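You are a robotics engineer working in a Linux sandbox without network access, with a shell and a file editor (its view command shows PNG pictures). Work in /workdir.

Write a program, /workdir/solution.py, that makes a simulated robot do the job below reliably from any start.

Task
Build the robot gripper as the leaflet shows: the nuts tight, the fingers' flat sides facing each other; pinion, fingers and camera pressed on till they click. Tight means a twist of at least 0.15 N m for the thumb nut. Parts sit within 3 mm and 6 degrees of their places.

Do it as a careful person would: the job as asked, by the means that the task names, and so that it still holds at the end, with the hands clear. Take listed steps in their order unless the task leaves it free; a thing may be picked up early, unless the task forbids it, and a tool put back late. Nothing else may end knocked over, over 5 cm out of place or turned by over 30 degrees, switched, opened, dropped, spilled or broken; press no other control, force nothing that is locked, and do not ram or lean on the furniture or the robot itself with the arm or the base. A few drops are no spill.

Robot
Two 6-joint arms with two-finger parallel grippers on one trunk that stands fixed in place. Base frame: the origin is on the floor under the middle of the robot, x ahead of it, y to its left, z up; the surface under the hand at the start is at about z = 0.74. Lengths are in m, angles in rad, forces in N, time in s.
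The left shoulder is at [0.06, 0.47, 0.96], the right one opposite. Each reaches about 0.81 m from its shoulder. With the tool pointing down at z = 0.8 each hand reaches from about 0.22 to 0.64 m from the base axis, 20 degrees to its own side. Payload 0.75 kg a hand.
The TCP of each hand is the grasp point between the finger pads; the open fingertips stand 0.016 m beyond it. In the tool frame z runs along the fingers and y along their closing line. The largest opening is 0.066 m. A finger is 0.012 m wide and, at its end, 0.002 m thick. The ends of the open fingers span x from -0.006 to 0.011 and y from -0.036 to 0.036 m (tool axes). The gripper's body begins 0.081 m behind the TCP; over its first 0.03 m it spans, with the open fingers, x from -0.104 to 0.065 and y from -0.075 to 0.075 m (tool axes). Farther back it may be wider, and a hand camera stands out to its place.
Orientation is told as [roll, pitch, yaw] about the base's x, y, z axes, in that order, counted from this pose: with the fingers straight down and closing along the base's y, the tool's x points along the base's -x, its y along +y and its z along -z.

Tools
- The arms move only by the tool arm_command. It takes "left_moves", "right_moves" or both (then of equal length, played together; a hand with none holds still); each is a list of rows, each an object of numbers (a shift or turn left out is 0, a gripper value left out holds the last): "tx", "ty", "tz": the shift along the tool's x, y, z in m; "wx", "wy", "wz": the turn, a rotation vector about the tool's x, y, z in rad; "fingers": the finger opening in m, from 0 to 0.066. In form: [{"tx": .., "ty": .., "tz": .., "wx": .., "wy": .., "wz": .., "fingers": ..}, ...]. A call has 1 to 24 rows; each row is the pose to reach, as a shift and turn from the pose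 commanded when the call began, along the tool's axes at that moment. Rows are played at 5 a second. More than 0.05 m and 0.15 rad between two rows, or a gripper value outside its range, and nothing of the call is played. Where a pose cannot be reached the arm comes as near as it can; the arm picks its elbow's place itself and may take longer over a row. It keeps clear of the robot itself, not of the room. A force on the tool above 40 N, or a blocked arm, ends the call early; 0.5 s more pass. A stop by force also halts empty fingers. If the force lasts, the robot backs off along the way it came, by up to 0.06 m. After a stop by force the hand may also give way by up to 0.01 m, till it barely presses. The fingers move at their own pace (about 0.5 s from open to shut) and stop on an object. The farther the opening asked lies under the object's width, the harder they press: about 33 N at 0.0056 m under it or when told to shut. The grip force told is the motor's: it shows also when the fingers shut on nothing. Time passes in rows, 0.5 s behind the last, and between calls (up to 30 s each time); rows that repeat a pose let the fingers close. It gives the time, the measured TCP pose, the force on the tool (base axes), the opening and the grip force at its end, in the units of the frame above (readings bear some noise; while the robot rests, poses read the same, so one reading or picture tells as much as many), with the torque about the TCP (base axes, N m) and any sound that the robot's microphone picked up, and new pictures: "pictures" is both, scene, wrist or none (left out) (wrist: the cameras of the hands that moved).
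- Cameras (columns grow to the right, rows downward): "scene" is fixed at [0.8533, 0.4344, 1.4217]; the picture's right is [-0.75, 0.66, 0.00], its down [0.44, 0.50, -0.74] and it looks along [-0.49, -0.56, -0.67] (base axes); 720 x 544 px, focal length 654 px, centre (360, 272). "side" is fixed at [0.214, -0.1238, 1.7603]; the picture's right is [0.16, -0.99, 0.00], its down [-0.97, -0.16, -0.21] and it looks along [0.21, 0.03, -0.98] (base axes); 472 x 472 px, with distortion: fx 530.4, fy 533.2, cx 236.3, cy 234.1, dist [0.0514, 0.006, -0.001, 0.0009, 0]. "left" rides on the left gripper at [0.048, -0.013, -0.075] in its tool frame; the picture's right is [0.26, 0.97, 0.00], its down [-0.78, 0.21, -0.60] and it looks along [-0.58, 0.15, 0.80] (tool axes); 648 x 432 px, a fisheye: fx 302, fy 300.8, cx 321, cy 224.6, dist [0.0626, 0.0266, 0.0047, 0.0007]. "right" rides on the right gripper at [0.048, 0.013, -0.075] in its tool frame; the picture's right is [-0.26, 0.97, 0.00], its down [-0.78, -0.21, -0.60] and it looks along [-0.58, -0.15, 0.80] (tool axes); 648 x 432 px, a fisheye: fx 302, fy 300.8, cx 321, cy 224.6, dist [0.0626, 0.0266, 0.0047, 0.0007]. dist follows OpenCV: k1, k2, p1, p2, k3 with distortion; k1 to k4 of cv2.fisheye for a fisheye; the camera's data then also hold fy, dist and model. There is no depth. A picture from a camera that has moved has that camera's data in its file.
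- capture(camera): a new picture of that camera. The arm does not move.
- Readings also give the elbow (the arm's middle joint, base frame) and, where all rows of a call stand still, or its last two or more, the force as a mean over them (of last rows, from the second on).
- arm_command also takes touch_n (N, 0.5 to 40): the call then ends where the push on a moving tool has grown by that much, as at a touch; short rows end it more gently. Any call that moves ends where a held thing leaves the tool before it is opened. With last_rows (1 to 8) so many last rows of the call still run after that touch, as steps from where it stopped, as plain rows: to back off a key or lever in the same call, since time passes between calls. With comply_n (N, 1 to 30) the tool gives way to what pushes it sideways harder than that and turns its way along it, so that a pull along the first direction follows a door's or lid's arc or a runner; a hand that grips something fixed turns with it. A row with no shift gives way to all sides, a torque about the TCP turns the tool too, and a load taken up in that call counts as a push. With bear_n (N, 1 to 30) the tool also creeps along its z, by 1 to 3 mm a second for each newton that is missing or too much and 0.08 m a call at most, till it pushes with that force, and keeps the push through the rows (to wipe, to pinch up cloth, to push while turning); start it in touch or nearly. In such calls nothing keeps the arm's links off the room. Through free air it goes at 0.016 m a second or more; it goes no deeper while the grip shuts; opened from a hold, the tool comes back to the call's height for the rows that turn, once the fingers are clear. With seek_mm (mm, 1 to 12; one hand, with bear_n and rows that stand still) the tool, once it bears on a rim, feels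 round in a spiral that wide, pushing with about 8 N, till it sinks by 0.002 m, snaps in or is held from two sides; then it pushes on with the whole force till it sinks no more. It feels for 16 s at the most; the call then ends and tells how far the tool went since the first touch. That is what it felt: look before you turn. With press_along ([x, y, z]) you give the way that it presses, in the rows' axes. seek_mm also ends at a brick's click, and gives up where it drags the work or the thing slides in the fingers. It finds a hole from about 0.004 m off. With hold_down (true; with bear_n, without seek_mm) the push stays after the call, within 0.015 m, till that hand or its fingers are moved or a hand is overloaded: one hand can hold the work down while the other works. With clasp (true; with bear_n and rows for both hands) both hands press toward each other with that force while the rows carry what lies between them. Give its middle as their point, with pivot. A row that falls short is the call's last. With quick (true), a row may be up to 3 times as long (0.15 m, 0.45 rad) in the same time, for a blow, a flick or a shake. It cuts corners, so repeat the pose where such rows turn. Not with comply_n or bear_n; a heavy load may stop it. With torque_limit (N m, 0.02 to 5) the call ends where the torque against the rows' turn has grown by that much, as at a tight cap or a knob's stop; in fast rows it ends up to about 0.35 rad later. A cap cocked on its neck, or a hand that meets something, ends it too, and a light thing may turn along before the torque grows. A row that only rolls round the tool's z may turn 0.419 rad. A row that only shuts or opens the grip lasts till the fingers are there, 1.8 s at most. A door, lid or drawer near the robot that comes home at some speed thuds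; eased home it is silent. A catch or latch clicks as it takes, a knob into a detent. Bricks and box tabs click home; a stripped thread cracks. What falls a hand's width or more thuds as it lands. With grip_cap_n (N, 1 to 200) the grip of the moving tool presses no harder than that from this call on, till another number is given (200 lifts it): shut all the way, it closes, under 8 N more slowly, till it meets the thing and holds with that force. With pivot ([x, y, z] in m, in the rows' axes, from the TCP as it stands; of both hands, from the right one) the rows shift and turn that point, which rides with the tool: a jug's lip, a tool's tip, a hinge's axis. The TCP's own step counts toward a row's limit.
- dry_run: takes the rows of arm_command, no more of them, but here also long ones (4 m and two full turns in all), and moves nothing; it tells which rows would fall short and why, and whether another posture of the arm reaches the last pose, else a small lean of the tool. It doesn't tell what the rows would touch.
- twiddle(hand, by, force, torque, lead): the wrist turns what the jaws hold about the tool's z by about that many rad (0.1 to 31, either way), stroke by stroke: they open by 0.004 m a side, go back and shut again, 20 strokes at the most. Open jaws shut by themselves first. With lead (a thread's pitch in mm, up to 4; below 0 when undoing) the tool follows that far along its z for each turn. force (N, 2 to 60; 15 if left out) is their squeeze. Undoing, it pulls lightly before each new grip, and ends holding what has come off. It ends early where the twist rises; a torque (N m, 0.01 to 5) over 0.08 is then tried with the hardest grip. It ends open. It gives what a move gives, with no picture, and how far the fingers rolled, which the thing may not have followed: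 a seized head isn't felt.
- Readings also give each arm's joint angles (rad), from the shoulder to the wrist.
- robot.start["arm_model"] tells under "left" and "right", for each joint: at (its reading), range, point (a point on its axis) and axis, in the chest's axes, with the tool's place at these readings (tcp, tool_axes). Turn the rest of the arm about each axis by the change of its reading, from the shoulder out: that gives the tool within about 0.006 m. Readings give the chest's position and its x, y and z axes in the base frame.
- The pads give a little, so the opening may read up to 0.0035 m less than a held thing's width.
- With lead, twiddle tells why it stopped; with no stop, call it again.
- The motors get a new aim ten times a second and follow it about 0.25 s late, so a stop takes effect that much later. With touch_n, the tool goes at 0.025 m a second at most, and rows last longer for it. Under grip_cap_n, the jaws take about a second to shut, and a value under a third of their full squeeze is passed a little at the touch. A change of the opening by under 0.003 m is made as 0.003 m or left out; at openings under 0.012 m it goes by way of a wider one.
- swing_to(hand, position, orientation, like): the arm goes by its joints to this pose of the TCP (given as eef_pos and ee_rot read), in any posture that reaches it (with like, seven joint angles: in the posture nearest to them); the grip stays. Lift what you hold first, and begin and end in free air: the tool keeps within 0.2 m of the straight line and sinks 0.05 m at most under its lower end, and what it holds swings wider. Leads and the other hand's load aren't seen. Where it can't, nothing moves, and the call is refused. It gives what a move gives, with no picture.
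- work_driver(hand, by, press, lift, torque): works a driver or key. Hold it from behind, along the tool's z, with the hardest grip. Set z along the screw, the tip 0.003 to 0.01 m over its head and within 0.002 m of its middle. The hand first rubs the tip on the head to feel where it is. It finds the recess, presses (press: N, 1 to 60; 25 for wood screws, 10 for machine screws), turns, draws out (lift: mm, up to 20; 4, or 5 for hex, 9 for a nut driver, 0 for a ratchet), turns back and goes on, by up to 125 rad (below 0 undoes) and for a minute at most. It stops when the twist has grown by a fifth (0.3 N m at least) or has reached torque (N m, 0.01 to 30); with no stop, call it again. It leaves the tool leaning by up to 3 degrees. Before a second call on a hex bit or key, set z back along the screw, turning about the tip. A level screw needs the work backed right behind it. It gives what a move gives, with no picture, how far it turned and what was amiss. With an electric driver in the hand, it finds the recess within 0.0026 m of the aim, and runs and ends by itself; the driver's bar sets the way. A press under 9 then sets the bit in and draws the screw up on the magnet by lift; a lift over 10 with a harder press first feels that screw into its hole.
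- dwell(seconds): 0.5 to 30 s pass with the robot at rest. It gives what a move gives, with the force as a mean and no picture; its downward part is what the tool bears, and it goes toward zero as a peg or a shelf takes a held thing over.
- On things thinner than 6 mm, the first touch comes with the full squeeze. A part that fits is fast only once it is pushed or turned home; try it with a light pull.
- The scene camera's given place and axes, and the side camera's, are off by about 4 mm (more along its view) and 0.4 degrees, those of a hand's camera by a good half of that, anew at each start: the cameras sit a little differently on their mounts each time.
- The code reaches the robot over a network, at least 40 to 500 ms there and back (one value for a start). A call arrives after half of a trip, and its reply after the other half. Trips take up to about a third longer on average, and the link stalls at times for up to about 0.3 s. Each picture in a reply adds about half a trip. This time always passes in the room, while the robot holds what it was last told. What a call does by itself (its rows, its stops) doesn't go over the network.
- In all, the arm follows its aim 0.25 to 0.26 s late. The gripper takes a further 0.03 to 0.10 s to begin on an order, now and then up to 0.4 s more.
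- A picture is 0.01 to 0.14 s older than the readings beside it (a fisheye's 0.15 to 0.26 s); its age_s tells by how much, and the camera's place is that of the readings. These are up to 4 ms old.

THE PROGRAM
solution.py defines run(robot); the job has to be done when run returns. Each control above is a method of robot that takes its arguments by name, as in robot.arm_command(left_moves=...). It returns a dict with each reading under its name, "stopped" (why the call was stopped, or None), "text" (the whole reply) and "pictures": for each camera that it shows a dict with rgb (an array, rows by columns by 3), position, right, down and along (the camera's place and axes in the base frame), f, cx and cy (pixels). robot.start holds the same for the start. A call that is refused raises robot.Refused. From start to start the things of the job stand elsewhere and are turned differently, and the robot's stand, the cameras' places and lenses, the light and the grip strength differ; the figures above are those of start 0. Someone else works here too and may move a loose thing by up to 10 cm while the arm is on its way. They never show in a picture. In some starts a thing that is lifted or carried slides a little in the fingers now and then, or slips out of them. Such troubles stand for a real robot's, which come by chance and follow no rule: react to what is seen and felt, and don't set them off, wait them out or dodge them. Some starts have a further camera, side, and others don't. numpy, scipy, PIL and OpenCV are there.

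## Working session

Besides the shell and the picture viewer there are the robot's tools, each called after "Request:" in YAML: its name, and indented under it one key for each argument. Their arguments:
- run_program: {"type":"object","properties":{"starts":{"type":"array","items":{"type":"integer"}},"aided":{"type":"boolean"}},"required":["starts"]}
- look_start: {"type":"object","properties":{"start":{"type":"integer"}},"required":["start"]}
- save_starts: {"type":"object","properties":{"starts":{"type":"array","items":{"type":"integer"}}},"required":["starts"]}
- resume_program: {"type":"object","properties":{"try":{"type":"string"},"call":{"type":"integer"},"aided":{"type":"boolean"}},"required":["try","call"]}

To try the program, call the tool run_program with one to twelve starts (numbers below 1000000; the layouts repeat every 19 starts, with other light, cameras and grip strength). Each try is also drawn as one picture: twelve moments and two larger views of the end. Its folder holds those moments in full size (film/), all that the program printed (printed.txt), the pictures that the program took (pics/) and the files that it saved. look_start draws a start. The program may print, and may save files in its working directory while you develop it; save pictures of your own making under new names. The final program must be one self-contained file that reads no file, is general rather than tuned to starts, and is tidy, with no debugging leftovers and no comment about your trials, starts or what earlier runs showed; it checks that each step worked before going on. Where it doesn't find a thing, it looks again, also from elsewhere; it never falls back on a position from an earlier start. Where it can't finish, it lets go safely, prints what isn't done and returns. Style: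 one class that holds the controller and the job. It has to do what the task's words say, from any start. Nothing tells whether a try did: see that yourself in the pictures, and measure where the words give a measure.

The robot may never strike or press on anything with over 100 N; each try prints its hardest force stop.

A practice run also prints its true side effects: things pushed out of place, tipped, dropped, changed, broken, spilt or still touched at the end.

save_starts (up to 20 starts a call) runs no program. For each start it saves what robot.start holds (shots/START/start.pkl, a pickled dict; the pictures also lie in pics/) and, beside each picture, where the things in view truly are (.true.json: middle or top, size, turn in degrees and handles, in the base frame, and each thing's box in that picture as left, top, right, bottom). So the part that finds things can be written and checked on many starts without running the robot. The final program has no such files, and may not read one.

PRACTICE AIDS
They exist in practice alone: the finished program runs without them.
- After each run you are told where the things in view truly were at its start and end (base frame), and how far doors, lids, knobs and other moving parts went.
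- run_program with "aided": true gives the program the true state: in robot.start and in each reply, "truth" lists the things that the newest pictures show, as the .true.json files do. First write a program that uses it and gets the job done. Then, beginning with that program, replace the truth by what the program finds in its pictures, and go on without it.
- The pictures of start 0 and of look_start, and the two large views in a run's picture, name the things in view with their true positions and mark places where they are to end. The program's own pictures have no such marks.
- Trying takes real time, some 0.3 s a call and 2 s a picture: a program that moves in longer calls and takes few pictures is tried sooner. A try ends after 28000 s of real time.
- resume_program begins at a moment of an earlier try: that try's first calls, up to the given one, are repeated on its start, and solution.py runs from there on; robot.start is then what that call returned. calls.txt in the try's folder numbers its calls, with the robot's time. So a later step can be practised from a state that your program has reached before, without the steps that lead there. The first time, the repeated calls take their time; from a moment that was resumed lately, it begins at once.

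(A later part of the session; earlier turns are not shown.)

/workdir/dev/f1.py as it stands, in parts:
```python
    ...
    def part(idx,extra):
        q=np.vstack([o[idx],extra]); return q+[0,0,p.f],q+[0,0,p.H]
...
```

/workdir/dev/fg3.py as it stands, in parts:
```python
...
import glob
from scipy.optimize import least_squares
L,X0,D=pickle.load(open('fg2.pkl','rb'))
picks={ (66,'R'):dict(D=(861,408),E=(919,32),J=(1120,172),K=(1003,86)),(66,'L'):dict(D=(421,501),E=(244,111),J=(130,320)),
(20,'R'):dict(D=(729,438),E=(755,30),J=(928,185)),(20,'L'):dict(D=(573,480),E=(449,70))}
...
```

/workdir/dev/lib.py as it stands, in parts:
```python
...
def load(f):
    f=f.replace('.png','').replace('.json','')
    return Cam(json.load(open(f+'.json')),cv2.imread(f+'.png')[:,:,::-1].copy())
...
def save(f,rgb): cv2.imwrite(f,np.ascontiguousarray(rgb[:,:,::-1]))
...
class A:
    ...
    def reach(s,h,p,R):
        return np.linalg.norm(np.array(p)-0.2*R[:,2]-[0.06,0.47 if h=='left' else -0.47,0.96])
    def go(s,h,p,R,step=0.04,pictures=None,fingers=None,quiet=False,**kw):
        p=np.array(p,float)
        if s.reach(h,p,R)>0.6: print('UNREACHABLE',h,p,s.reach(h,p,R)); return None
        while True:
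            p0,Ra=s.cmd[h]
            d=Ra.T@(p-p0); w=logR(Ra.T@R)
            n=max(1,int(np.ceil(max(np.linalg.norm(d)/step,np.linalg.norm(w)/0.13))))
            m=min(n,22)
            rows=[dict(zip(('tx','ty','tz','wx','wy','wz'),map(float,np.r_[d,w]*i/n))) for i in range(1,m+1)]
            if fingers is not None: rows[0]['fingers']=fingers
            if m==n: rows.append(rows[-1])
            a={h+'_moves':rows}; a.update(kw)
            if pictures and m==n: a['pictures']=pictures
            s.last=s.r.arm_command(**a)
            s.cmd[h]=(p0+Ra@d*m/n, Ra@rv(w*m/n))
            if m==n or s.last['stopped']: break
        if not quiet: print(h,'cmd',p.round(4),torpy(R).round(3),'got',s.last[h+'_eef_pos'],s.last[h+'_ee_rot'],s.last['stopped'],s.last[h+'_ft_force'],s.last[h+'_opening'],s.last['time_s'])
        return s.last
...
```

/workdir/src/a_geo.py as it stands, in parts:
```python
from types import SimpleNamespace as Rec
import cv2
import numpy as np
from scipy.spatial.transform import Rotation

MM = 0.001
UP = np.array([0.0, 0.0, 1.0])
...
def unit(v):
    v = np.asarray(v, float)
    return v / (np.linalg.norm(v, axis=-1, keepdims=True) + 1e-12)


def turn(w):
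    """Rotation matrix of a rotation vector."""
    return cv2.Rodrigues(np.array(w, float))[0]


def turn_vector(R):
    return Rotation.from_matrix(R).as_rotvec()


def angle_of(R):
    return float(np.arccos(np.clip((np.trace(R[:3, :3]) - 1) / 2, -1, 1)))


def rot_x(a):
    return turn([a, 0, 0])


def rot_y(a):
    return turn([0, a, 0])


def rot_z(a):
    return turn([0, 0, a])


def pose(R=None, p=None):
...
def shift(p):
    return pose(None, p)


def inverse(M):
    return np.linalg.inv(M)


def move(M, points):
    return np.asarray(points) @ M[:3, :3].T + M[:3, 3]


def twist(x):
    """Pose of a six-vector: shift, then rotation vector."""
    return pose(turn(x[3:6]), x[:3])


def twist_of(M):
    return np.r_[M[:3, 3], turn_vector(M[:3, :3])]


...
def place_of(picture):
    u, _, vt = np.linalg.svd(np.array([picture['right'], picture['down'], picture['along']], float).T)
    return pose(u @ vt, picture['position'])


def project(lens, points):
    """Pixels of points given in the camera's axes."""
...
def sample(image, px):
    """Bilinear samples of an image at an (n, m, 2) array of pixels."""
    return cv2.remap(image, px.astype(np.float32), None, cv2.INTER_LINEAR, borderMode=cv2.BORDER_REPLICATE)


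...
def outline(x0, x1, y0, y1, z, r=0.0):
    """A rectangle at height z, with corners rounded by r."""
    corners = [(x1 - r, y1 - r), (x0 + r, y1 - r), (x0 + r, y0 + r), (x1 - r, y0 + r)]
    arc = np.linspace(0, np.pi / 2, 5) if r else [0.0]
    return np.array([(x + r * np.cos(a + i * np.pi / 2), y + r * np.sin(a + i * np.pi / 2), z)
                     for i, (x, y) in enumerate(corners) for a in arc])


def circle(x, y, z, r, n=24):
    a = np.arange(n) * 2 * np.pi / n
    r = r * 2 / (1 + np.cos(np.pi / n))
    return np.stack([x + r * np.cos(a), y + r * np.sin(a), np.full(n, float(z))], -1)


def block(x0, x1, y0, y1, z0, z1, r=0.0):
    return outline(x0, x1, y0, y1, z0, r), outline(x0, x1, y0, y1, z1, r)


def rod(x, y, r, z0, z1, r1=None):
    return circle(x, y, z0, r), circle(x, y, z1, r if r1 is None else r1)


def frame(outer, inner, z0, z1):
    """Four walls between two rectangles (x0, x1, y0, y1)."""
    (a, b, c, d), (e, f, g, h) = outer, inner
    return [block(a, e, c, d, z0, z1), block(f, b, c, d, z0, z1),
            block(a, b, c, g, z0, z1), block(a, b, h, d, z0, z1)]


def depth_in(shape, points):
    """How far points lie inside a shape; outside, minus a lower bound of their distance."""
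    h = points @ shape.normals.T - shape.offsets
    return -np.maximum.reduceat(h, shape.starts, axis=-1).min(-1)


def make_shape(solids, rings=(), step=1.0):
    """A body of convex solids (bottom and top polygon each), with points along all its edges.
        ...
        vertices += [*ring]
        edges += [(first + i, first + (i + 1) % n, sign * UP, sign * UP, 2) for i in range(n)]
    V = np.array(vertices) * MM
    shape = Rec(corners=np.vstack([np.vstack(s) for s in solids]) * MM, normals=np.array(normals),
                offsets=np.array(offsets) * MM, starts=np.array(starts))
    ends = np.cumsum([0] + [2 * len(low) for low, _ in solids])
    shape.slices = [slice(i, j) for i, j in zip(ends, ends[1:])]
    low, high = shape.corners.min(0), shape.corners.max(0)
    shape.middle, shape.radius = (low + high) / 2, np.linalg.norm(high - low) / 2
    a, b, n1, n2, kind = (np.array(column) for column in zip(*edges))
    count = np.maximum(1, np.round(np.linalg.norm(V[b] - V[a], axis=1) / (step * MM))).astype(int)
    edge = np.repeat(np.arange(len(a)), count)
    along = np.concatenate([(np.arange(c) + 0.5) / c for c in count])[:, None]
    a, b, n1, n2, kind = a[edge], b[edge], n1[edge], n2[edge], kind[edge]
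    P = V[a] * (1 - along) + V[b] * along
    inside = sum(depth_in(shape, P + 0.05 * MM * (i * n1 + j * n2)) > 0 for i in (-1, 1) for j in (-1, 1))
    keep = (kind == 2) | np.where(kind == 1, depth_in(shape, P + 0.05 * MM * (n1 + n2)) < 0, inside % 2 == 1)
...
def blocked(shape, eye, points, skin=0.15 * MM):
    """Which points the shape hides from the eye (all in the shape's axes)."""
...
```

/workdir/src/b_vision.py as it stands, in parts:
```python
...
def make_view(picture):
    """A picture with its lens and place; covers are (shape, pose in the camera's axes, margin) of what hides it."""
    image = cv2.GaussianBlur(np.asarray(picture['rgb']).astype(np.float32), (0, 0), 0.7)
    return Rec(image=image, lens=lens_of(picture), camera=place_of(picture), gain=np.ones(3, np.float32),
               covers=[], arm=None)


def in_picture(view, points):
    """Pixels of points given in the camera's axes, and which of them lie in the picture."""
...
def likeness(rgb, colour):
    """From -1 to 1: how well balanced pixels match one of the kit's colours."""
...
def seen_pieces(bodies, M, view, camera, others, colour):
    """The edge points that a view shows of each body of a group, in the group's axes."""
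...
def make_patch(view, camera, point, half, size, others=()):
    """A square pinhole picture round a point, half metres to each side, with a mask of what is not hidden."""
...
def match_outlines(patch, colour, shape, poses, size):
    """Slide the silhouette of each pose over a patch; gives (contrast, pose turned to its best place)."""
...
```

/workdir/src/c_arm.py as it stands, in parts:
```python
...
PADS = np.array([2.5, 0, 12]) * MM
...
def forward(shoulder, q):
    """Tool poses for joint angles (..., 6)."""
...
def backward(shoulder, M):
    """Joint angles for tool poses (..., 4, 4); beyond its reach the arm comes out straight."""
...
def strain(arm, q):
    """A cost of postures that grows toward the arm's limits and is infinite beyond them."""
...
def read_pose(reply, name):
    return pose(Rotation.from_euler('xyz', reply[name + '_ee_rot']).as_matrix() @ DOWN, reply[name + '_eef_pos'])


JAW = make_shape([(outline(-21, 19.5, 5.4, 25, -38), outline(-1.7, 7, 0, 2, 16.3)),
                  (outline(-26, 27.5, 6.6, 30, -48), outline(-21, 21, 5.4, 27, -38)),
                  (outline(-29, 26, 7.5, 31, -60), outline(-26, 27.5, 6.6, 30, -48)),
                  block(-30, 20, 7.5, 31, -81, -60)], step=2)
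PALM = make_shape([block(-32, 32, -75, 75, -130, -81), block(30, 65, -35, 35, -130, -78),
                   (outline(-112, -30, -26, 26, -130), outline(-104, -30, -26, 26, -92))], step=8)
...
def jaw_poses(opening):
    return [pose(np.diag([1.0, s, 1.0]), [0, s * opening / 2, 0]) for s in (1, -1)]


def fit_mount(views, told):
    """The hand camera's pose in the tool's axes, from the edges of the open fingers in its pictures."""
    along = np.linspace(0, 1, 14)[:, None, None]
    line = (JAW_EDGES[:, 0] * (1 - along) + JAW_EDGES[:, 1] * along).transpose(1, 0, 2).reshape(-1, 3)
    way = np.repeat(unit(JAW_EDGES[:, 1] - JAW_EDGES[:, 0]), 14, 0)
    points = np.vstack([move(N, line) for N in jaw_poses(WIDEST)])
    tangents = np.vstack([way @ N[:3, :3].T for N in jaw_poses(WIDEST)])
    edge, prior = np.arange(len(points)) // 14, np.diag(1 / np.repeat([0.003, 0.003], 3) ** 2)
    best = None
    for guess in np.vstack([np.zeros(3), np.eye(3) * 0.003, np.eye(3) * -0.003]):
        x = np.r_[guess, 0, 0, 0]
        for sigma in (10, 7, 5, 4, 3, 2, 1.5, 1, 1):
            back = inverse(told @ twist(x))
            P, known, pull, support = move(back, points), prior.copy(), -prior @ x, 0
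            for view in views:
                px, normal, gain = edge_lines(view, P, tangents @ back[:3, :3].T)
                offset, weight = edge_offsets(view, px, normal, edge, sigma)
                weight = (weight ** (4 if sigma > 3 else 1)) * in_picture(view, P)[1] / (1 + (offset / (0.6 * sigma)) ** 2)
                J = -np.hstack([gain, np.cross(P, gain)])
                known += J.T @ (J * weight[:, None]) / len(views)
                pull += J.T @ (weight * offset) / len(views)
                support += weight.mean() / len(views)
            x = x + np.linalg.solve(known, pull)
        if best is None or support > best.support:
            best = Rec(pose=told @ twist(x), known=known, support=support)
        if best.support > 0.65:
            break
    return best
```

View /workdir/tmp/a.png

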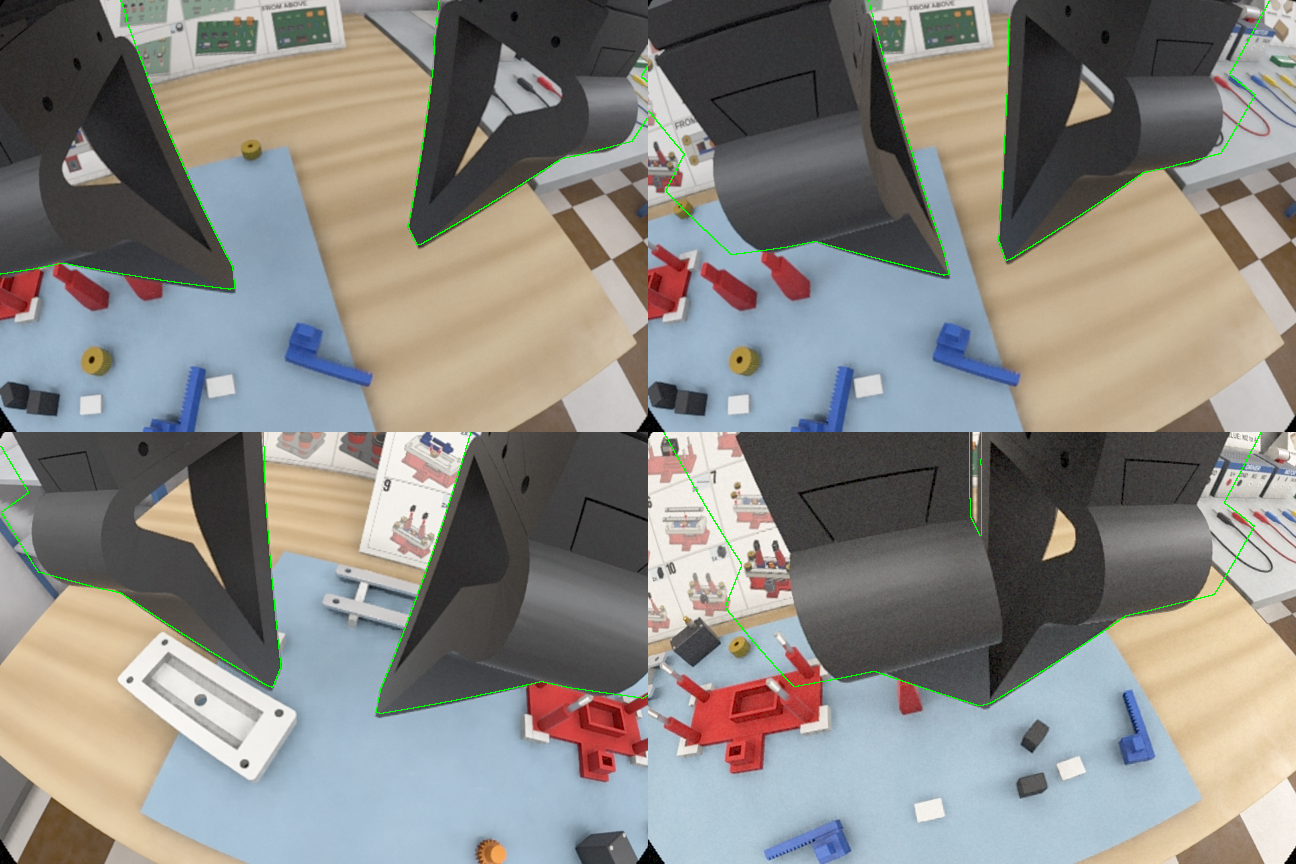

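```bash
cd /workdir/src; python3 - <<'E'
s=open('c_arm.py').read()
a=s.index('JAW = make_shape'); b=s.index('PALM = ')
s=s[:a]+'''JAW = make_shape([(outline(-21, 20, 5.4, 24, -38), outline(-1.7, 7.8, 0, 2, 16.3)),
                  (outline(-26, 28, 6.6, 27, -47), outline(-21, 21.5, 5.4, 26, -38)),
                  (outline(-29, 26, 7.5, 28, -60), outline(-26, 28, 6.6, 27, -47)),
                  block(-30, 20, 7.5, 28, -81, -60)], step=2)
'''+s[b:]
s=s.replace("for guess in np.vstack([np.zeros(3), np.eye(3) * 0.003, np.eye(3) * -0.003]):","for guess in itertools.product((0, 0.004, -0.004), repeat=3):")
s=s.replace("        if best.support > 0.65:\n            break\n","")
open('c_arm.py','w').write(s)
s=open('a_geo.py').read()
s=s.replace("from types import","import itertools\nfrom types import").replace("from scipy.spatial.transform","from scipy.optimize import least_squares\nfrom scipy.spatial import ConvexHull\nfrom scipy.spatial.transform")
s=s.replace("    shape.middle, shape.radius =","    shape.low, shape.high = low, high\n    shape.middle, shape.radius =")
open('a_geo.py','w').write(s)
E
cd ../dev; python3 t_mount.py | tr '|' '\n' | awk '$3<0.7 || $5>0.4'
cat > ../src/d_kit.py <<'E'
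from c_arm import *


# ---------------------------------------------------------------- the kit

MAT_TOP, MAT_THICKNESS = 0.75, 0.01
STUDS = [(x, y) for x in (22.5, -22.5) for y in (62, -62)]
X, Y = np.eye(3)[:2]


def base_shape():
    solids = [block(-30, 30, -74, 74, 0, 6, 4), block(-62, -29, -16, 16, 0, 6)]
    solids += frame((-15.4, 15.4, -36.9, 14.9), (-12.4, 12.4, -33.9, 11.9), 6, 18)
    solids += frame((-57.1, -40.8, -10.2, 10.2), (-53.2, -44.7, -6.25, 6.25), 6, 20)
    solids += [rod(x, y, 6, 6, 42) for x, y in STUDS]
    red = make_shape(solids, step=1.5)
    for x, y in STUDS:
        a, b = np.sign([x, y])
        solids += [rod(x, y, 2.9, 42, 67.4), rod(x, y, 2.9, 67.4, 68.4, 2),
                   block(*sorted([a * 30.4, a * 38.4]), *sorted([b * 56.4, b * 74.4]), 0, 8),
                   block(*sorted([a * 12.4, a * 38.4]), *sorted([b * 74.4, b * 82.4]), 0, 8)]
    return make_shape(solids, step=1.5), red


def part_shapes():
    rim = outline(-30, 30, -74, 74, 0, 4)
    ends = [np.vstack([rim[:10], [[-30, 52, 0], [30, 52, 0]]]), np.vstack([rim[10:], [[30, -52, 0], [-30, -52, 0]]])]
    track = [block(-30, 30, -74, 74, 0, 4, 4), block(17.3, 30, -53, 53, 4, 15), block(-30, -17.3, -53, 53, 4, 15),
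             block(-9, 9, -53, 53, 4, 8)] + [(e + [0, 0, 4], e + [0, 0, 15]) for e in ends]
    track_holes = [(circle(x, y, z, 3.4), s) for x, y in STUDS for z, s in ((15, 1), (0, -1))]
    return {
        'servo': make_shape([block(-11.9, 11.9, -22.4, 22.4, 0, 33.9, 1), rod(0, 11, 4, 33.9, 45), rod(0, 11, 2.9, 45, 50.6)],
                            [(circle(x, y, 34.2, 1.5, 12), 1) for x in (9, -9) for y in (19.5, -19.5)]),
        'track': make_shape(track, track_holes + [(circle(0, 0, 8, 5.3), 1), (circle(0, 0, 0, 5.3), -1)], 1.5),
        'pinion': make_shape([rod(0, 0, 10.6, 0, 7.2), rod(0, 0, 6.5, 7.2, 16)], [(circle(0, 0, 0, 3.15), -1)]),
        'rack': make_shape([block(9.3, 17, 0, 62, 0, 10), block(-8, 9.3, 0, 20, 4, 10), block(-8, 8, 0, 20, 10, 18),
                            block(-3.8, 3.8, 5.2, 14.8, 18, 29)]),
        'keeper': make_shape([block(-7.5, 7.5, -74, 74, 0, 4, 3.5)],
                             [(circle(0, y, z, 3.4), s) for y in (62, -62) for z, s in ((4, 1), (0, -1))], 1.5),
        'nut': make_shape([rod(0, 0, 10.75, 4, 16), rod(0, 0, 6.5, 0, 4)],
                          [(circle(0, 0, 16, 3.1), 1), (circle(0, 0, 0, 3.1), -1)]),
        'finger': make_shape([block(-8, 8, -9, 9, 0, 11), (outline(-8, 8, -9, 9, 11), outline(-8, 8, -9, -0.3, 48)),
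                              block(-5.45, 5.45, -7.1, -2.2, 48, 65)], [(outline(-4, 4, -5, 5, 0), -1)]),
        'pad': make_shape([block(-9, 9, -6, 6, 0, 22)]),
        'camera': make_shape([block(-10.9, 10.9, -13, 13, 11.3, 34.7, 1.5), block(-4, 4, -6, 6, 0, 11.3),
                              rod(0, 0, 7, 34.7, 43)], [(circle(0, 0, 43, 4.7), 1)]),
    }


def all_round(height, width, cost):
    return [((0, 0, height), rot_z(a) @ X, width, cost) for a in np.arange(12) * np.pi / 12]


def make_kit():
    """Each kind of part: its colour, its count, the turns that leave it alike, and its holds (point, line, width, cost)."""
    half, full = [np.eye(3), rot_z(np.pi)], [rot_z(a) for a in np.arange(24) * np.pi / 12]
    kinds = [
        Rec(name='servo', colour='black', count=1, alike=half[:1],
            holds=[((0, y, 23), X, 24, abs(y) / 40) for y in (-10, 0, 10)] + [((0, 0, 23), Y, 45, 0.1)]),
        Rec(name='track', colour='white', count=1, alike=half,
            holds=[((0, y, 8), X, 60, (y / 40) ** 2) for y in (-40, -20, 0, 20, 40)]),
        Rec(name='pinion', colour='orange', count=1, alike=full, holds=all_round(13, 13, 0) + all_round(5.5, 20, 0.5)),
        Rec(name='rack', colour='blue', count=2, alike=half[:1],
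            holds=[((0, 10, 13), Y, 20, 0), ((0, 10, 16), X, 16, 0.3), ((0, 10, 24), X, 7.6, 0.5), ((0, 10, 24), Y, 9.6, 0.5)]),
        Rec(name='keeper', colour='white', count=2, alike=half + [rot_x(np.pi), rot_y(np.pi)],
            holds=[((0, y, z), X, 15, (y / 40) ** 2 + c) for y in (-45, -30, -15, 0, 15, 30, 45) for z, c in ((2, 0), (4.5, 0.3), (-0.5, 0.3))]),
        Rec(name='nut', colour='yellow', count=4, alike=full, holds=all_round(10, 21.5, 0)),
        Rec(name='finger', colour='red', count=2, alike=half[:1],
            holds=[((0, -3, z), X, 16, abs(z - 25) / 50) for z in (15, 25, 35)]),
        Rec(name='pad', colour='black', count=2, alike=half, holds=[((0, 0, 11), X, 18, 0), ((0, 0, 11), Y, 12, 0.2)]),
        Rec(name='camera', colour='grey', count=1, alike=half, holds=[((0, 0, 22), Y, 26, 0), ((0, 0, 22), X, 22, 0)]),
    ]
    shapes = part_shapes()
    for kind in kinds:
        kind.shape = shapes[kind.name]
        kind.round = len(kind.alike) == len(full)
        kind.alike = np.array([pose(R, kind.shape.middle - R @ kind.shape.middle) for R in kind.alike])
        kind.rests = distinct(kind, resting_ups(kind.shape), 0.1)
        kind.leans = distinct(kind, spread_directions(110), 0.22)
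        kind.grips = None
    return {kind.name: kind for kind in kinds}


def spread_directions(n):
    z, a = 1 - (2 * np.arange(n) + 1) / n, np.arange(n) * np.pi * (3 - np.sqrt(5))
    return np.stack([np.sqrt(1 - z * z) * np.cos(a), np.sqrt(1 - z * z) * np.sin(a), z], -1)


def resting_ups(shape):
    """The directions, in a shape's axes, that point up when it rests on a level surface."""
    cloud = np.stack(np.meshgrid(*np.linspace(shape.low, shape.high, 17)[1::2].T), -1).reshape(-1, 3)
    centre = cloud[depth_in(shape, cloud) > 0].mean(0)
    faces = np.unique(ConvexHull(shape.corners).equations.round(6), axis=0)
    heights = -(faces[:, :3] @ centre + faces[:, 3])
    feet = centre + faces[:, :3] * heights[:, None]
    stable = (feet @ faces[:, :3].T + faces[:, 3]).max(1) < 1e-6
    return -faces[stable, :3][np.argsort(faces[stable, 2])]


def distinct(kind, ups, angle):
    kept = []
    for up in ups:
        if all((kind.alike[:, :3, :3] @ up @ other).max() < np.cos(angle) for other in kept):
            kept.append(up)
    return kept


def turn_onto(a, b):
    """The shortest rotation that takes direction a to direction b."""
    axis = np.cross(a, b)
    if np.linalg.norm(axis) < 1e-6:
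        return np.eye(3) if a @ b > 0 else turn(np.pi * unit(np.cross(a, X if abs(a[0]) < 0.9 else Y)))
    return turn(unit(axis) * np.arctan2(np.linalg.norm(axis), a @ b))


def laid(shape, R, xy, floor):
    """The pose of a shape turned by R, with its middle over xy, that just touches a floor."""
    return pose(R, np.r_[xy - (R @ shape.middle)[:2], floor - (shape.corners @ R[2]).min()])


def postures(kind, ups, steps):
    """Rotations that bring each of these directions up, at so many headings; of alike ones only one."""
    out = []
    for up in ups:
        same = int((kind.alike[:, :3, :3] @ up @ up > 0.9999).sum())
        out += [rot_z(2 * np.pi * i / steps) @ turn_onto(up, UP) for i in range(max(1, steps // same))]
    return out


def distance_between(a, A, b, B, reach=0.02):
    """The distance between two shapes at poses A and B (negative inside each other), counted up to a reach."""
    least = reach
    if np.linalg.norm(move(A, a.middle) - move(B, b.middle)) < a.radius + b.radius + reach:
        D = inverse(A) @ B
        for shape, points in ((a, move(D, b.points)), (b, move(inverse(D), a.points))):
            points = points[((points > shape.low - least) & (points < shape.high + least)).all(1)]
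            if len(points):
                least = min(least, -depth_in(shape, points).max())
    return least


def grips_of(kind):
    """All ways to hold a part: the tool's pose in the part's axes, the part's width there, and a cost."""
    if kind.grips is None:
        found = []
        for point, line, width, cost in kind.holds:
            point, width = np.array(point) * MM, width * MM
            for sign, a in itertools.product((1, -1), np.radians(np.arange(0, 360, 7.5))):
                z = turn(line * a) @ -UP
                R = np.stack([np.cross(sign * line, z), sign * line, z], 1)
                found.append((pose(R, point - R @ PADS), width, cost))
        if not kind.round:
            found = [g for g in found if distance_between(PALM, g[0], kind.shape, np.eye(4)) > 3 * MM and all(
                distance_between(JAW, g[0] @ N, kind.shape, np.eye(4), 0.002) > 0.3 * MM for N in jaw_poses(g[1] + 2 * MM))]
        kind.grips = Rec(poses=np.array([g[0] for g in found]), widths=np.array([g[1] for g in found]),
                         costs=np.array([g[2] for g in found]))
    return kind.grips
E
cd ../src; python3 -c "
from d_kit import *
import time
np.set_printoptions(precision=2,suppress=True,linewidth=200)
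t=time.time(); K=make_kit(); B=base_shape(); print(time.time()-t)
for k in K.values():
    t=time.time(); g=grips_of(k); print(k.name,len(k.shape.points),np.array(k.rests).round(2).tolist(),len(k.leans),len(g.poses),round(time.time()-t,2))
print(len(B[0].points),len(B[0].normals),len(JAW.points),len(PALM.points))
"
```

```text
 3 right 0.68 0.4 0.18 2.43 
 5 left 0.64 0.39 0.12 1.51 
 8 left 0.68 0.25 0.26 3.92 
 12 left 0.65 0.43 0.35 4.03 
 13 right 0.79 0.25 5.59 12.03 
 14 right 0.78 0.36 3.94 6.3 
 15 right 0.62 0.35 0.08 0.32 
 16 right 0.62 0.28 0.11 0.97 
 
0.48845481872558594
servo 1524 [[-0.0, -0.0, 1.0], [1.0, 0.0, 0.0], [0.0, 1.0, 0.0], [0.0, -1.0, -0.0], [-1.0, -0.0, -0.0], [-0.0, 0.48, -0.88]] 110 384 0.25
track 1612 [[-0.0, -0.0, 1.0], [1.0, 0.0, 0.0], [0.0, 1.0, -0.0], [-0.0, -0.0, -1.0]] 56 416 0.21
pinion 648 [[-0.0, -0.0, 1.0], [0.99, 0.13, 0.0], [0.55, 0.72, -0.42], [0.0, -0.0, -1.0]] 13 2304 0.15
rack 628 [[0.23, 0.0, 0.97], [1.0, 0.0, 0.0], [0.92, -0.38, 0.0], [0.0, 1.0, 0.0], [-1.0, -0.0, -0.0], [0.0, 0.9, -0.43], [-0.82, -0.0, -0.57], [0.0, -0.37, -0.93]] 110 104 0.14
keeper 584 [[-0.0, -0.0, 1.0], [1.0, 0.0, 0.0], [0.0, 1.0, -0.0]] 29 1808 0.62
nut 672 [[-0.0, -0.0, 1.0], [0.68, 0.09, 0.73], [0.61, -0.79, -0.0], [0.0, 0.0, -1.0]] 13 1152 0.05
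finger 480 [[-0.0, -0.0, 1.0], [1.0, -0.0, -0.0], [-0.0, 1.0, -0.0], [-1.0, 0.0, -0.0], [0.0, -0.98, -0.2]] 110 288 0.08
pad 208 [[-0.0, -0.0, 1.0], [1.0, -0.0, 0.0], [-0.0, 1.0, -0.0], [-0.0, -0.0, -1.0]] 56 192 0.05
camera 1096 [[0.0, -0.0, 1.0], [1.0, 0.0, 0.0], [0.0, 1.0, -0.0], [0.0, -0.0, -1.0]] 56 192 0.08
6448 436 404 222
```

```bash
cd /workdir/src; cat > e_core.py <<'E'
from d_kit import *


class Trouble(Exception):
    """A step did not work out and has to be taken again."""


class Core:

    def __init__(self, robot):
        self.robot = robot
        self.kit = make_kit()
        self.base_shape, self.base_red = base_shape()
        self.base = None
        self.parts = []
        self.sounds = ''
        start, self.arms = robot.start, []
        for name, side in (('right', -1), ('left', 1)):
            read = read_pose(start, name)
            self.arms.append(Rec(
                name=name, side=side, aim=read, zero=np.zeros(6), load=None, parked=False, gain=np.ones(3, np.float32),
                shoulder=np.add(start['chest position'], start['arm_model'][name]['point'][1]),
                mount=inverse(read) @ place_of(start['pictures'][name])))
        self.take_readings(start)

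    # ------------------------------------------------------------ moving

    def take_readings(self, reply):
        self.reply = reply
        for arm in self.arms:
            arm.read = read_pose(reply, arm.name)
            arm.q = backward(arm.shoulder, arm.read) + arm.zero
            arm.tool = forward(arm.shoulder, arm.q)
            arm.opening = reply[arm.name + '_opening']
            arm.force = np.array(reply[arm.name + '_ft_force'])

    def lag(self, arm):
        """How far each joint's command lies ahead of the joint."""
        return backward(arm.shoulder, arm.aim) + arm.zero - arm.q

    def send(self, arm, aims, fingers=None, **options):
        """Command these joint angles, one a row; gives the reason if the robot stopped short."""
        aims = np.array(aims) - arm.zero
        aims[:, 2] = np.maximum(aims[:, 2], 0.15)
        poses = [arm.aim]
        for M in forward(arm.shoulder, aims):
            last, step = poses[-1], twist_of(inverse(poses[-1]) @ M)
            n = int(max(np.linalg.norm(step[:3]) / 0.048, np.linalg.norm(step[3:]) / 0.145)) + 1
            poses += [last @ twist(step * i / n) for i in range(1, n)] + [M]
        for first in range(1, len(poses), 24):
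            back, chunk = inverse(arm.aim), poses[first:first + 24]
            rows = [dict(zip(('tx', 'ty', 'tz', 'wx', 'wy', 'wz'), map(float, twist_of(back @ M)))) for M in chunk]
            if fingers is not None:
                rows[0]['fingers'] = float(np.clip(fingers, 0, WIDEST))
            last_chunk = first + 24 >= len(poses)
            wanted = {key: value for key, value in options.items() if last_chunk or key != 'pictures'}
            self.take_readings(self.robot.arm_command(**{arm.name + '_moves': rows}, **wanted))
            self.sounds += self.reply['text']
            if self.reply['stopped']:
                arm.aim = arm.read
                return self.reply['stopped']
            arm.aim = chunk[-1]
        return None

    def follow(self, arm, path, rest=0, **options):
        """Move through these joint angles, leading each joint by what friction and sag hold it back."""
        q, lag, aims = arm.q, self.lag(arm), []
        for goal in path:
            share = np.minimum(1, np.abs(goal - q) / 0.002)
            lag = lag + (SAG + FRICTION * np.sign(goal - q) - lag) * share
            aims.append(goal + lag)
            q = goal
        return self.send(arm, aims + aims[-1:] * rest, **options)

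    def straight(self, arm, start, goal, pace):
        """Joint angles along a straight line of the tool, at most pace metres apart."""
        way, spin = goal[:3, 3] - start[:3, 3], turn_vector(goal[:3, :3] @ start[:3, :3].T)
        n = max(2, int(max(np.linalg.norm(way), np.linalg.norm(spin) * 0.2) / pace) + 1)
        poses = [pose(turn(spin * s) @ start[:3, :3], start[:3, 3] + way * s) for s in np.arange(1, n + 1) / n]
        return list(backward(arm.shoulder, np.array(poses)))

    def glide(self, arm, goal, pace=0.008, **options):
        return self.follow(arm, self.straight(arm, arm.tool, goal, pace), **options)

    def work_fingers(self, arm, opening, rows=1, **options):
        """Open or shut the fingers while the arm stays as it is commanded."""
        return self.send(arm, [arm.q + self.lag(arm)] * rows, fingers=opening, **options)

    def raised(self, arm, tool, height):
        """A tool pose lifted by a height, and drawn in as far as the arm's reach asks."""
        wrist = tool[:3, 3] - HAND * tool[:3, 2] - arm.shoulder
        reach = max(np.linalg.norm(wrist), 0.598)
        out = min(np.hypot(*wrist[:2]), np.sqrt(reach ** 2 - (wrist[2] + height) ** 2))
        return shift(np.r_[unit(wrist[:2]) * out - wrist[:2], height]) @ tool

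    def sweep(self, arm, a, b):
        """Joint angles on a gently starting and ending move between two postures."""
        share = np.linspace(0, 1, 41)
        poses = forward(arm.shoulder, a + (b - a) * share[:, None])
        steps = [max(np.linalg.norm(B[:3, 3] - A[:3, 3]) / 0.04, angle_of(A[:3, :3].T @ B[:3, :3]) / 0.135)
                 for A, B in zip(poses, poses[1:])]
        length = np.r_[0, np.cumsum(steps) + 1e-9 * np.arange(1, 41)]
        n = int(length[-1]) + 3
        paces = np.minimum(1, 0.4 * np.minimum(np.arange(1, n + 1), np.arange(n, 0, -1)))
        return [a + (b - a) * s for s in np.interp(np.cumsum(paces) / paces.sum() * length[-1], length, share)]

    def travel(self, arm, goal, fingers=None, rest=0, **options):
        """Bring the tool to a pose by the lowest way that clears everything."""
        if not arm.parked:
            self.make_room(arm)
        things, opening = self.obstacles(), arm.opening if fingers is None else fingers
        ends = [self.clearance(arm, M, opening, things) for M in (arm.tool, goal)]
        for height in (0, 0.015, 0.03, 0.05, 0.07, 0.1, 0.13, 0.17):
            level = min(arm.tool[2, 3], goal[2, 3]) + height
            above = [self.raised(arm, M, max(level - M[2, 3], min(height, 0.03) * (gap < 0.012)))
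                     for M, gap in zip((arm.tool, goal), ends)]
            middle = self.sweep(arm, *backward(arm.shoulder, np.array(above)))
            checked = np.vstack([middle, (np.array(middle[1:]) + middle[:-1]) / 2])
            if all(self.clearance(arm, M, opening, things) > 0.011 for M in forward(arm.shoulder, checked)):
                break
        rise, sink = [self.straight(arm, A, B, 0.02) if abs(A[2, 3] - B[2, 3]) > MM else []
                      for A, B in ((arm.tool, above[0]), (above[1], goal))]
        path = rise + middle + sink
        stopped = self.follow(arm, path, rest, fingers=fingers, **options)
        if stopped:
            raise Trouble(f'the {arm.name} arm stopped on its way: {stopped}')

    def make_room(self, arm):
        """Park the other arm at its own side."""
        for other in self.arms:
            if other is not arm and not other.parked:
                self.park(other)

    def park(self, arm):
        arm.parked = True
        self.travel(arm, pose(DOWN, arm.shoulder + (0.26, -0.04 * arm.side, 0.02)))

    def use(self, arm):
        self.make_room(arm)
        arm.parked = False
        return arm

    # ------------------------------------------------------------ what is in the way

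    def obstacles(self, without=None):
        things = [(part.kind.shape, part.pose) for part in self.parts if part.pose is not None and part is not without]
        return things + ([(self.base_shape, self.base)] if self.base is not None else [])

    def floor_under(self, points):
        """The height of the mat, or beside it of the table, under points."""
        if self.base is None:
            return np.full(np.shape(points)[:-1], MAT_TOP)
        local = (np.asarray(points)[..., :2] - self.base[:2, 3]) @ self.base[:2, :2]
        on_mat = ((local > MAT_LOW) & (local < MAT_HIGH)).all(-1)
        return self.base[2, 3] - MAT_THICKNESS * ~on_mat

    def room_above_table(self, points):
        """How far points stay from the table and from the leaflets that lean behind the mat."""
        room = points[..., 2] - self.floor_under(points)
        if self.base is not None:
            local = move(inverse(self.base), points)
            room = np.minimum(room, (LEAFLET_FOOT - local[..., 0]) * 0.94 + (local[..., 2] + MAT_THICKNESS) * 0.34)
        return room.min(-1)

    def clearance(self, arm, tool, opening, things, loaded=True):
        """The least distance of the hand, and of what it holds, from the table and from these things."""
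        bodies = [(JAW, tool @ N) for N in jaw_poses(opening)] + [(PALM, tool)]
        if loaded and arm.load:
            bodies.append((arm.load.kind.shape, tool @ arm.load.hold))
        least = min(0.02, *(self.room_above_table(move(M, shape.corners)) for shape, M in bodies))
        for (a, A), (b, B) in itertools.product(bodies, things):
            least = min(least, distance_between(a, A, b, B, max(least, MM)))
        return least

    # ------------------------------------------------------------ looking

    def hand_view(self, arm, picture=None):
        """The hand camera's picture, with its true place, its colours balanced and the fingers masked."""
        view = make_view(picture or self.reply['pictures'][arm.name])
        view.arm, view.read, view.opening = arm, arm.read, arm.opening
        self.settle_view(view)
        self.balance(view, arm.gain)
        arm.gain = view.gain
        return view

    def settle_view(self, view):
        arm = view.arm
        view.tool = forward(arm.shoulder, backward(arm.shoulder, view.read) + arm.zero)
        view.camera = view.tool @ arm.mount
        view.covers = [(JAW, inverse(arm.mount) @ N, 0.7 * MM) for N in jaw_poses(view.opening)]

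    def balance(self, view, fallback):
        """Scale the colours so that the mat has its usual one."""
        view.gain = fallback
        if self.base is not None:
            grid = np.stack([*np.meshgrid(*np.linspace(MAT_LOW, MAT_HIGH, 50).T), np.zeros((50, 50))], -1)
            rgb, free = self.pixels_at(view, move(self.base, grid))
            rgb = rgb[free & (rgb.min(-1) > 50) & (rgb[..., 2] > 1.03 * rgb[..., 0]) & (rgb[..., 2] < 2 * rgb[..., 0])]
            if len(rgb) > 30:
                view.gain = MAT_COLOUR / np.median(rgb, axis=0)

    def pixels_at(self, view, grid):
        """The picture's colours at a grid of points, and which of them are in sight."""
        points = move(inverse(view.camera), grid)
        px, free = in_picture(view, points)
        for shape, N, margin in view.covers:
            back = inverse(N)
            free[free] = ~blocked(shape, back[:3, 3], move(back, points[free]), -2 * margin)
        return sample(view.image, px), free

    def look_from(self, arm, tool, **options):
        self.travel(self.use(arm), tool, rest=1, pictures='wrist', **options)
        return self.hand_view(arm)

    def look_again(self, arm):
        self.work_fingers(arm, None, pictures='wrist')
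        return self.hand_view(arm)

    def viewpoints(self, arm, target, distance, ray, leans=(0, 0.2, 0.4, 0.6), sways=(0,)):
        """Reachable tool poses whose camera sees a target along a ray of the tool's axes, with their costs."""
        out = unit((target - arm.shoulder) * (1, 1, 0))
        poses, costs = [], []
        for lean, sway, yaw in itertools.product(leans, sways, np.arange(24) * np.pi / 12):
            R = turn(np.cross(out, UP) * lean + out * sway) @ rot_z(yaw) @ DOWN
            poses.append(pose(R, target - R @ (unit(ray) * distance + arm.mount[:3, 3])))
            costs.append(lean ** 2 + sway ** 2 + 4 * max(0, (R @ unit(ray))[2] + 0.75))
        q = backward(arm.shoulder, np.array(poses))
        costs = costs + strain(arm, q) + 0.1 * np.abs(q - arm.q)[:, 5]
        return [(costs[i], poses[i]) for i in np.argsort(costs) if np.isfinite(costs[i])]

    def is_roomy(self, arm, tool, gap=0.015):
        return self.clearance(arm, tool, WIDEST, self.obstacles()) > gap

    # ------------------------------------------------------------ the base and the arms' true geometry

    def red_spots(self, view):
        """Places on the table, largest first, where a picture shows enough red to be the base."""
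        xs, ys = np.arange(0.2, 0.66, 0.002), np.arange(-0.45, 0.45, 0.002)
        grid = np.stack([*np.meshgrid(xs, ys), np.full((len(ys), len(xs)), MAT_TOP + 0.008)], -1)
        rgb, free = self.pixels_at(view, grid)
        mask = cv2.morphologyEx(((likeness(rgb, 'red') > 0.5) & free).astype(np.uint8), cv2.MORPH_OPEN, np.ones((3, 3)))
        count, _, stats, middles = cv2.connectedComponentsWithStats(mask)
        spots = [(stats[i, 4], np.array([xs[0] + 0.002 * middles[i, 0], ys[0] + 0.002 * middles[i, 1], MAT_TOP]))
                 for i in range(1, count) if stats[i, 4] > 700]
        return [spot for _, spot in sorted(spots, key=lambda item: -item[0])]

    def base_candidates(self):
        """Where the base may be: by the fixed cameras first, then by the hands' from several places."""
        for arm in self.arms:
            self.park(arm)
        for camera in ('scene', 'side'):
            if camera in self.robot.start['pictures']:
                yield from self.red_spots(make_view(self.robot.capture(camera=camera)['pictures'][camera]))[:2]
        for arm, y in itertools.product(self.arms, (0.1, 0.25)):
            yield from self.red_spots(self.look_from(arm, pose(DOWN, (0.42, y * arm.side, 0.95))))[:2]

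    def sight_base(self, view, guess, slack):
        """The base's pose as one picture shows it, searched within some slack of a guess."""
        starts = [guess]
        if slack:
            half = 1.15 * self.base_red.radius
            patch = make_patch(view, view.camera, move(guess, self.base_red.middle), half + slack, int(80 * (1 + slack / half)))
            turns = [guess @ pose(rot_z(a)) for a in np.linspace(-7, 7, 13) * slack]
            starts = [shift(way) @ M for _, M, way in match_outlines(patch, 'red', self.base_red, turns, 80)[:2]]
        sights, spread, fits = [(view, view.camera)], np.repeat([0.003 + slack / 3, 0.01 + slack * 2], 3), []
        for M in starts:
            if slack:
                M = fit([(self.base_red, np.eye(4))], M, sights, spread, (10, 8, 6, 6, 4, 3), 'red').pose
            fits.append(fit([(self.base_shape, np.eye(4))], M, sights, spread, (3, 2, 2, 1.5, 1, 1)))
        return max(fits, key=lambda found: found.support)

    def calibrate(self):
        """Find the base, and from views of it the zeros of both arms' joints and the places of their cameras."""
        sightings = []
        for spot in self.base_candidates():
            self.base = shift(spot)
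            arms = sorted(self.arms, key=lambda arm: np.linalg.norm(arm.shoulder - spot))
            if all(self.calibrate_arm(arm, sightings) for arm in arms):
                return
            self.base, sightings = None, []
        raise Trouble('the base was not found')

    def calibrate_arm(self, arm, sightings):
        views, taken = [], []
        for attempt in range(11):
            first = not any(s.arm is arm for s in sightings)
            target = move(self.base, (-0.008, 0, 0.015))
            choices = self.viewpoints(arm, target, 0.26 if first else 0.21, (-0.2, 0, 1), sways=(0, -0.35, 0.35))
            for i, (cost, M) in enumerate(choices):
                novelty = min([np.abs(backward(arm.shoulder, M) - q)[3:] @ (1, 1, 0.6) for q in taken], default=0)
                choices[i] = (cost - 2 * min(novelty, 1.0), M)
            tool = next(M for _, M in sorted(choices, key=lambda item: item[0])
                        if self.is_roomy(arm, M, 0.019) and M[2, 3] > MAT_TOP + 0.11)
            views.append(self.look_from(arm, tool, fingers=WIDEST))
            taken.append(arm.q)
            if attempt in (0, 2, 5):
                arm.by_fingers = fit_mount(views, inverse(arm.read) @ place_of(self.reply['pictures'][arm.name]))
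                arm.mount = arm.by_fingers.pose
                self.settle_view(views[-1])
            found = self.sight_base(views[-1], self.base, 0.06 if first else 0.015)
            self.note('base', views[-1], found)
            if found.support > 0.35 and found.count > 400:
                sightings.append(Rec(arm=arm, q=arm.q - arm.zero, base=inverse(views[-1].camera) @ found.pose))
                self.solve_geometry(sightings)
            elif attempt >= 2 and first:
                return False
            if sum(s.arm is arm for s in sightings) >= 7:
                break
        return True

    def solve_geometry(self, sightings):
        arms = [arm for arm in self.arms if any(s.arm is arm for s in sightings)]
        origin = self.base[:2, 3].copy()

        def unpack(x):
            base = pose(rot_z(x[3]), np.r_[origin + x[:2], MAT_TOP + x[2]])
            return base, [(arm, x[4 + 12 * k:10 + 12 * k], x[10 + 12 * k:16 + 12 * k]) for k, arm in enumerate(arms)]

        def misfit(x):
            base, unknowns = unpack(x)
            errors = [x[:4] / (0.02, 0.02, 0.001, 0.05)]
            for arm, zero, mount in unknowns:
                own = [s for s in sightings if s.arm is arm]
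                D = inverse(base) @ forward(arm.shoulder, np.array([s.q for s in own]) + zero) @ (
                    arm.by_fingers.pose @ twist(mount)) @ np.array([s.base for s in own])
                errors += [D[:, :3, 3].ravel() / 0.0004, Rotation.from_matrix(D[:, :3, :3]).as_rotvec().ravel() / 0.002,
                           zero / (0.02, 0.01, 0.01, 0.05, 0.05, 0.05), np.linalg.cholesky(arm.by_fingers.known).T @ mount]
            return np.concatenate(errors)

        x = np.concatenate([np.zeros(4)] + [np.r_[arm.zero, np.zeros(6)] for arm in arms])
        x = least_squares(misfit, least_squares(misfit, x, x_scale=0.01).x, loss='soft_l1', f_scale=2, x_scale=0.01).x
        self.base, unknowns = unpack(x)
        for arm, zero, mount in unknowns:
            arm.zero, arm.mount = zero, arm.by_fingers.pose @ twist(mount)
        self.take_readings(self.reply)
        self.note('geometry', x, misfit(x))

    def note(self, *what):
        pass
E
python3 - <<'E'
s=open('/workdir/src/d_kit.py').read()
s=s.replace("STUDS =","MAT_LOW, MAT_HIGH, LEAFLET_FOOT = np.array([-0.18, -0.39]), np.array([0.115, 0.37]), 0.15\nSTUDS =",1)
open('/workdir/src/d_kit.py','w').write(s)
E
cat > ../dev/dbg.py <<'E'
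import sys,os,pickle,time,copy
sys.path.insert(0,'/workdir/src'); sys.path.insert(0,'/workdir/dev')
from e_core import *
import lib
np.set_printoptions(precision=2,suppress=True,linewidth=200)
def pr(M): return twist_of(M)*[1000,1000,1000,57.3,57.3,57.3]
def overlay(view,groups,camera=None,k=2,crop=True,pad=25,g=0.75):
    camera=view.camera if camera is None else camera
    rgb=view.rgb if hasattr(view,'rgb') else view.image.astype('u1'); P=[]
    for n,bodies in enumerate(groups):
        p=[project(view.lens,move(inverse(camera),x[2])) for x in seen_pieces(bodies,np.eye(4),view,camera,(),None)]
        P.append(np.vstack(p) if p else np.zeros((0,2)))
    a,b=np.zeros(2,int),np.array(rgb.shape[1::-1])
    if crop and len(P[0]): a=np.maximum(P[0].min(0).astype(int)-pad,0); b=P[0].max(0).astype(int)+pad
    im=lib.up(rgb[a[1]:b[1],a[0]:b[0]],k,g)
    for p,c in zip(P,[(0,255,0),(255,0,255),(0,255,255)]*9):
        for q in (p-a+0.5)*k-0.5: cv2.circle(im,tuple(int(round(t*16)) for t in q),9,c,-1,cv2.LINE_AA,4)
    return np.ascontiguousarray(im[::-1,::-1])
def show(ims,n,f='/workdir/tmp/a.png',W=1600):
    g=lib.grid(ims,n)
    if g.shape[1]>W: g=cv2.resize(g,None,fx=W/g.shape[1],fy=W/g.shape[1],interpolation=cv2.INTER_AREA)
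    lib.save(f,g)
E
cat > ../solution.py <<'E'
import sys; sys.path.insert(0,'/workdir/dev')
from dbg import *
class T(Core):
    def note(s,tag,*a):
        if tag=='base': print(tag,a[0].arm.name,round(a[1].support,2),a[1].count,pr(inverse(s.base)@a[1].pose),s.reply['time_s'])
        if tag=='geometry': s.geo=a
def run(robot):
    c=T(robot); t=time.process_time(); c.calibrate(); print(c.geo[0]*1e3,c.geo[1].std(),pr(c.base),time.process_time()-t)
    V=[]
    for arm in c.arms:
        for x,y in ((-0.05,0.08),(-0.05,0.3),(0.04,0.34),(0.06,0.15)):
            tg=move(c.base,(x,y*arm.side,0)); tool=next(M for _,M in c.viewpoints(arm,tg,0.28,(-0.25,0,1)) if c.is_roomy(arm,M))
            v=c.look_from(arm,tool); v.image=v.image.astype('u1'); V.append(v)
    pickle.dump((c.base,V,robot.start.get('truth')),open('views.pkl','wb'))
E
```

```text
(no output)
```

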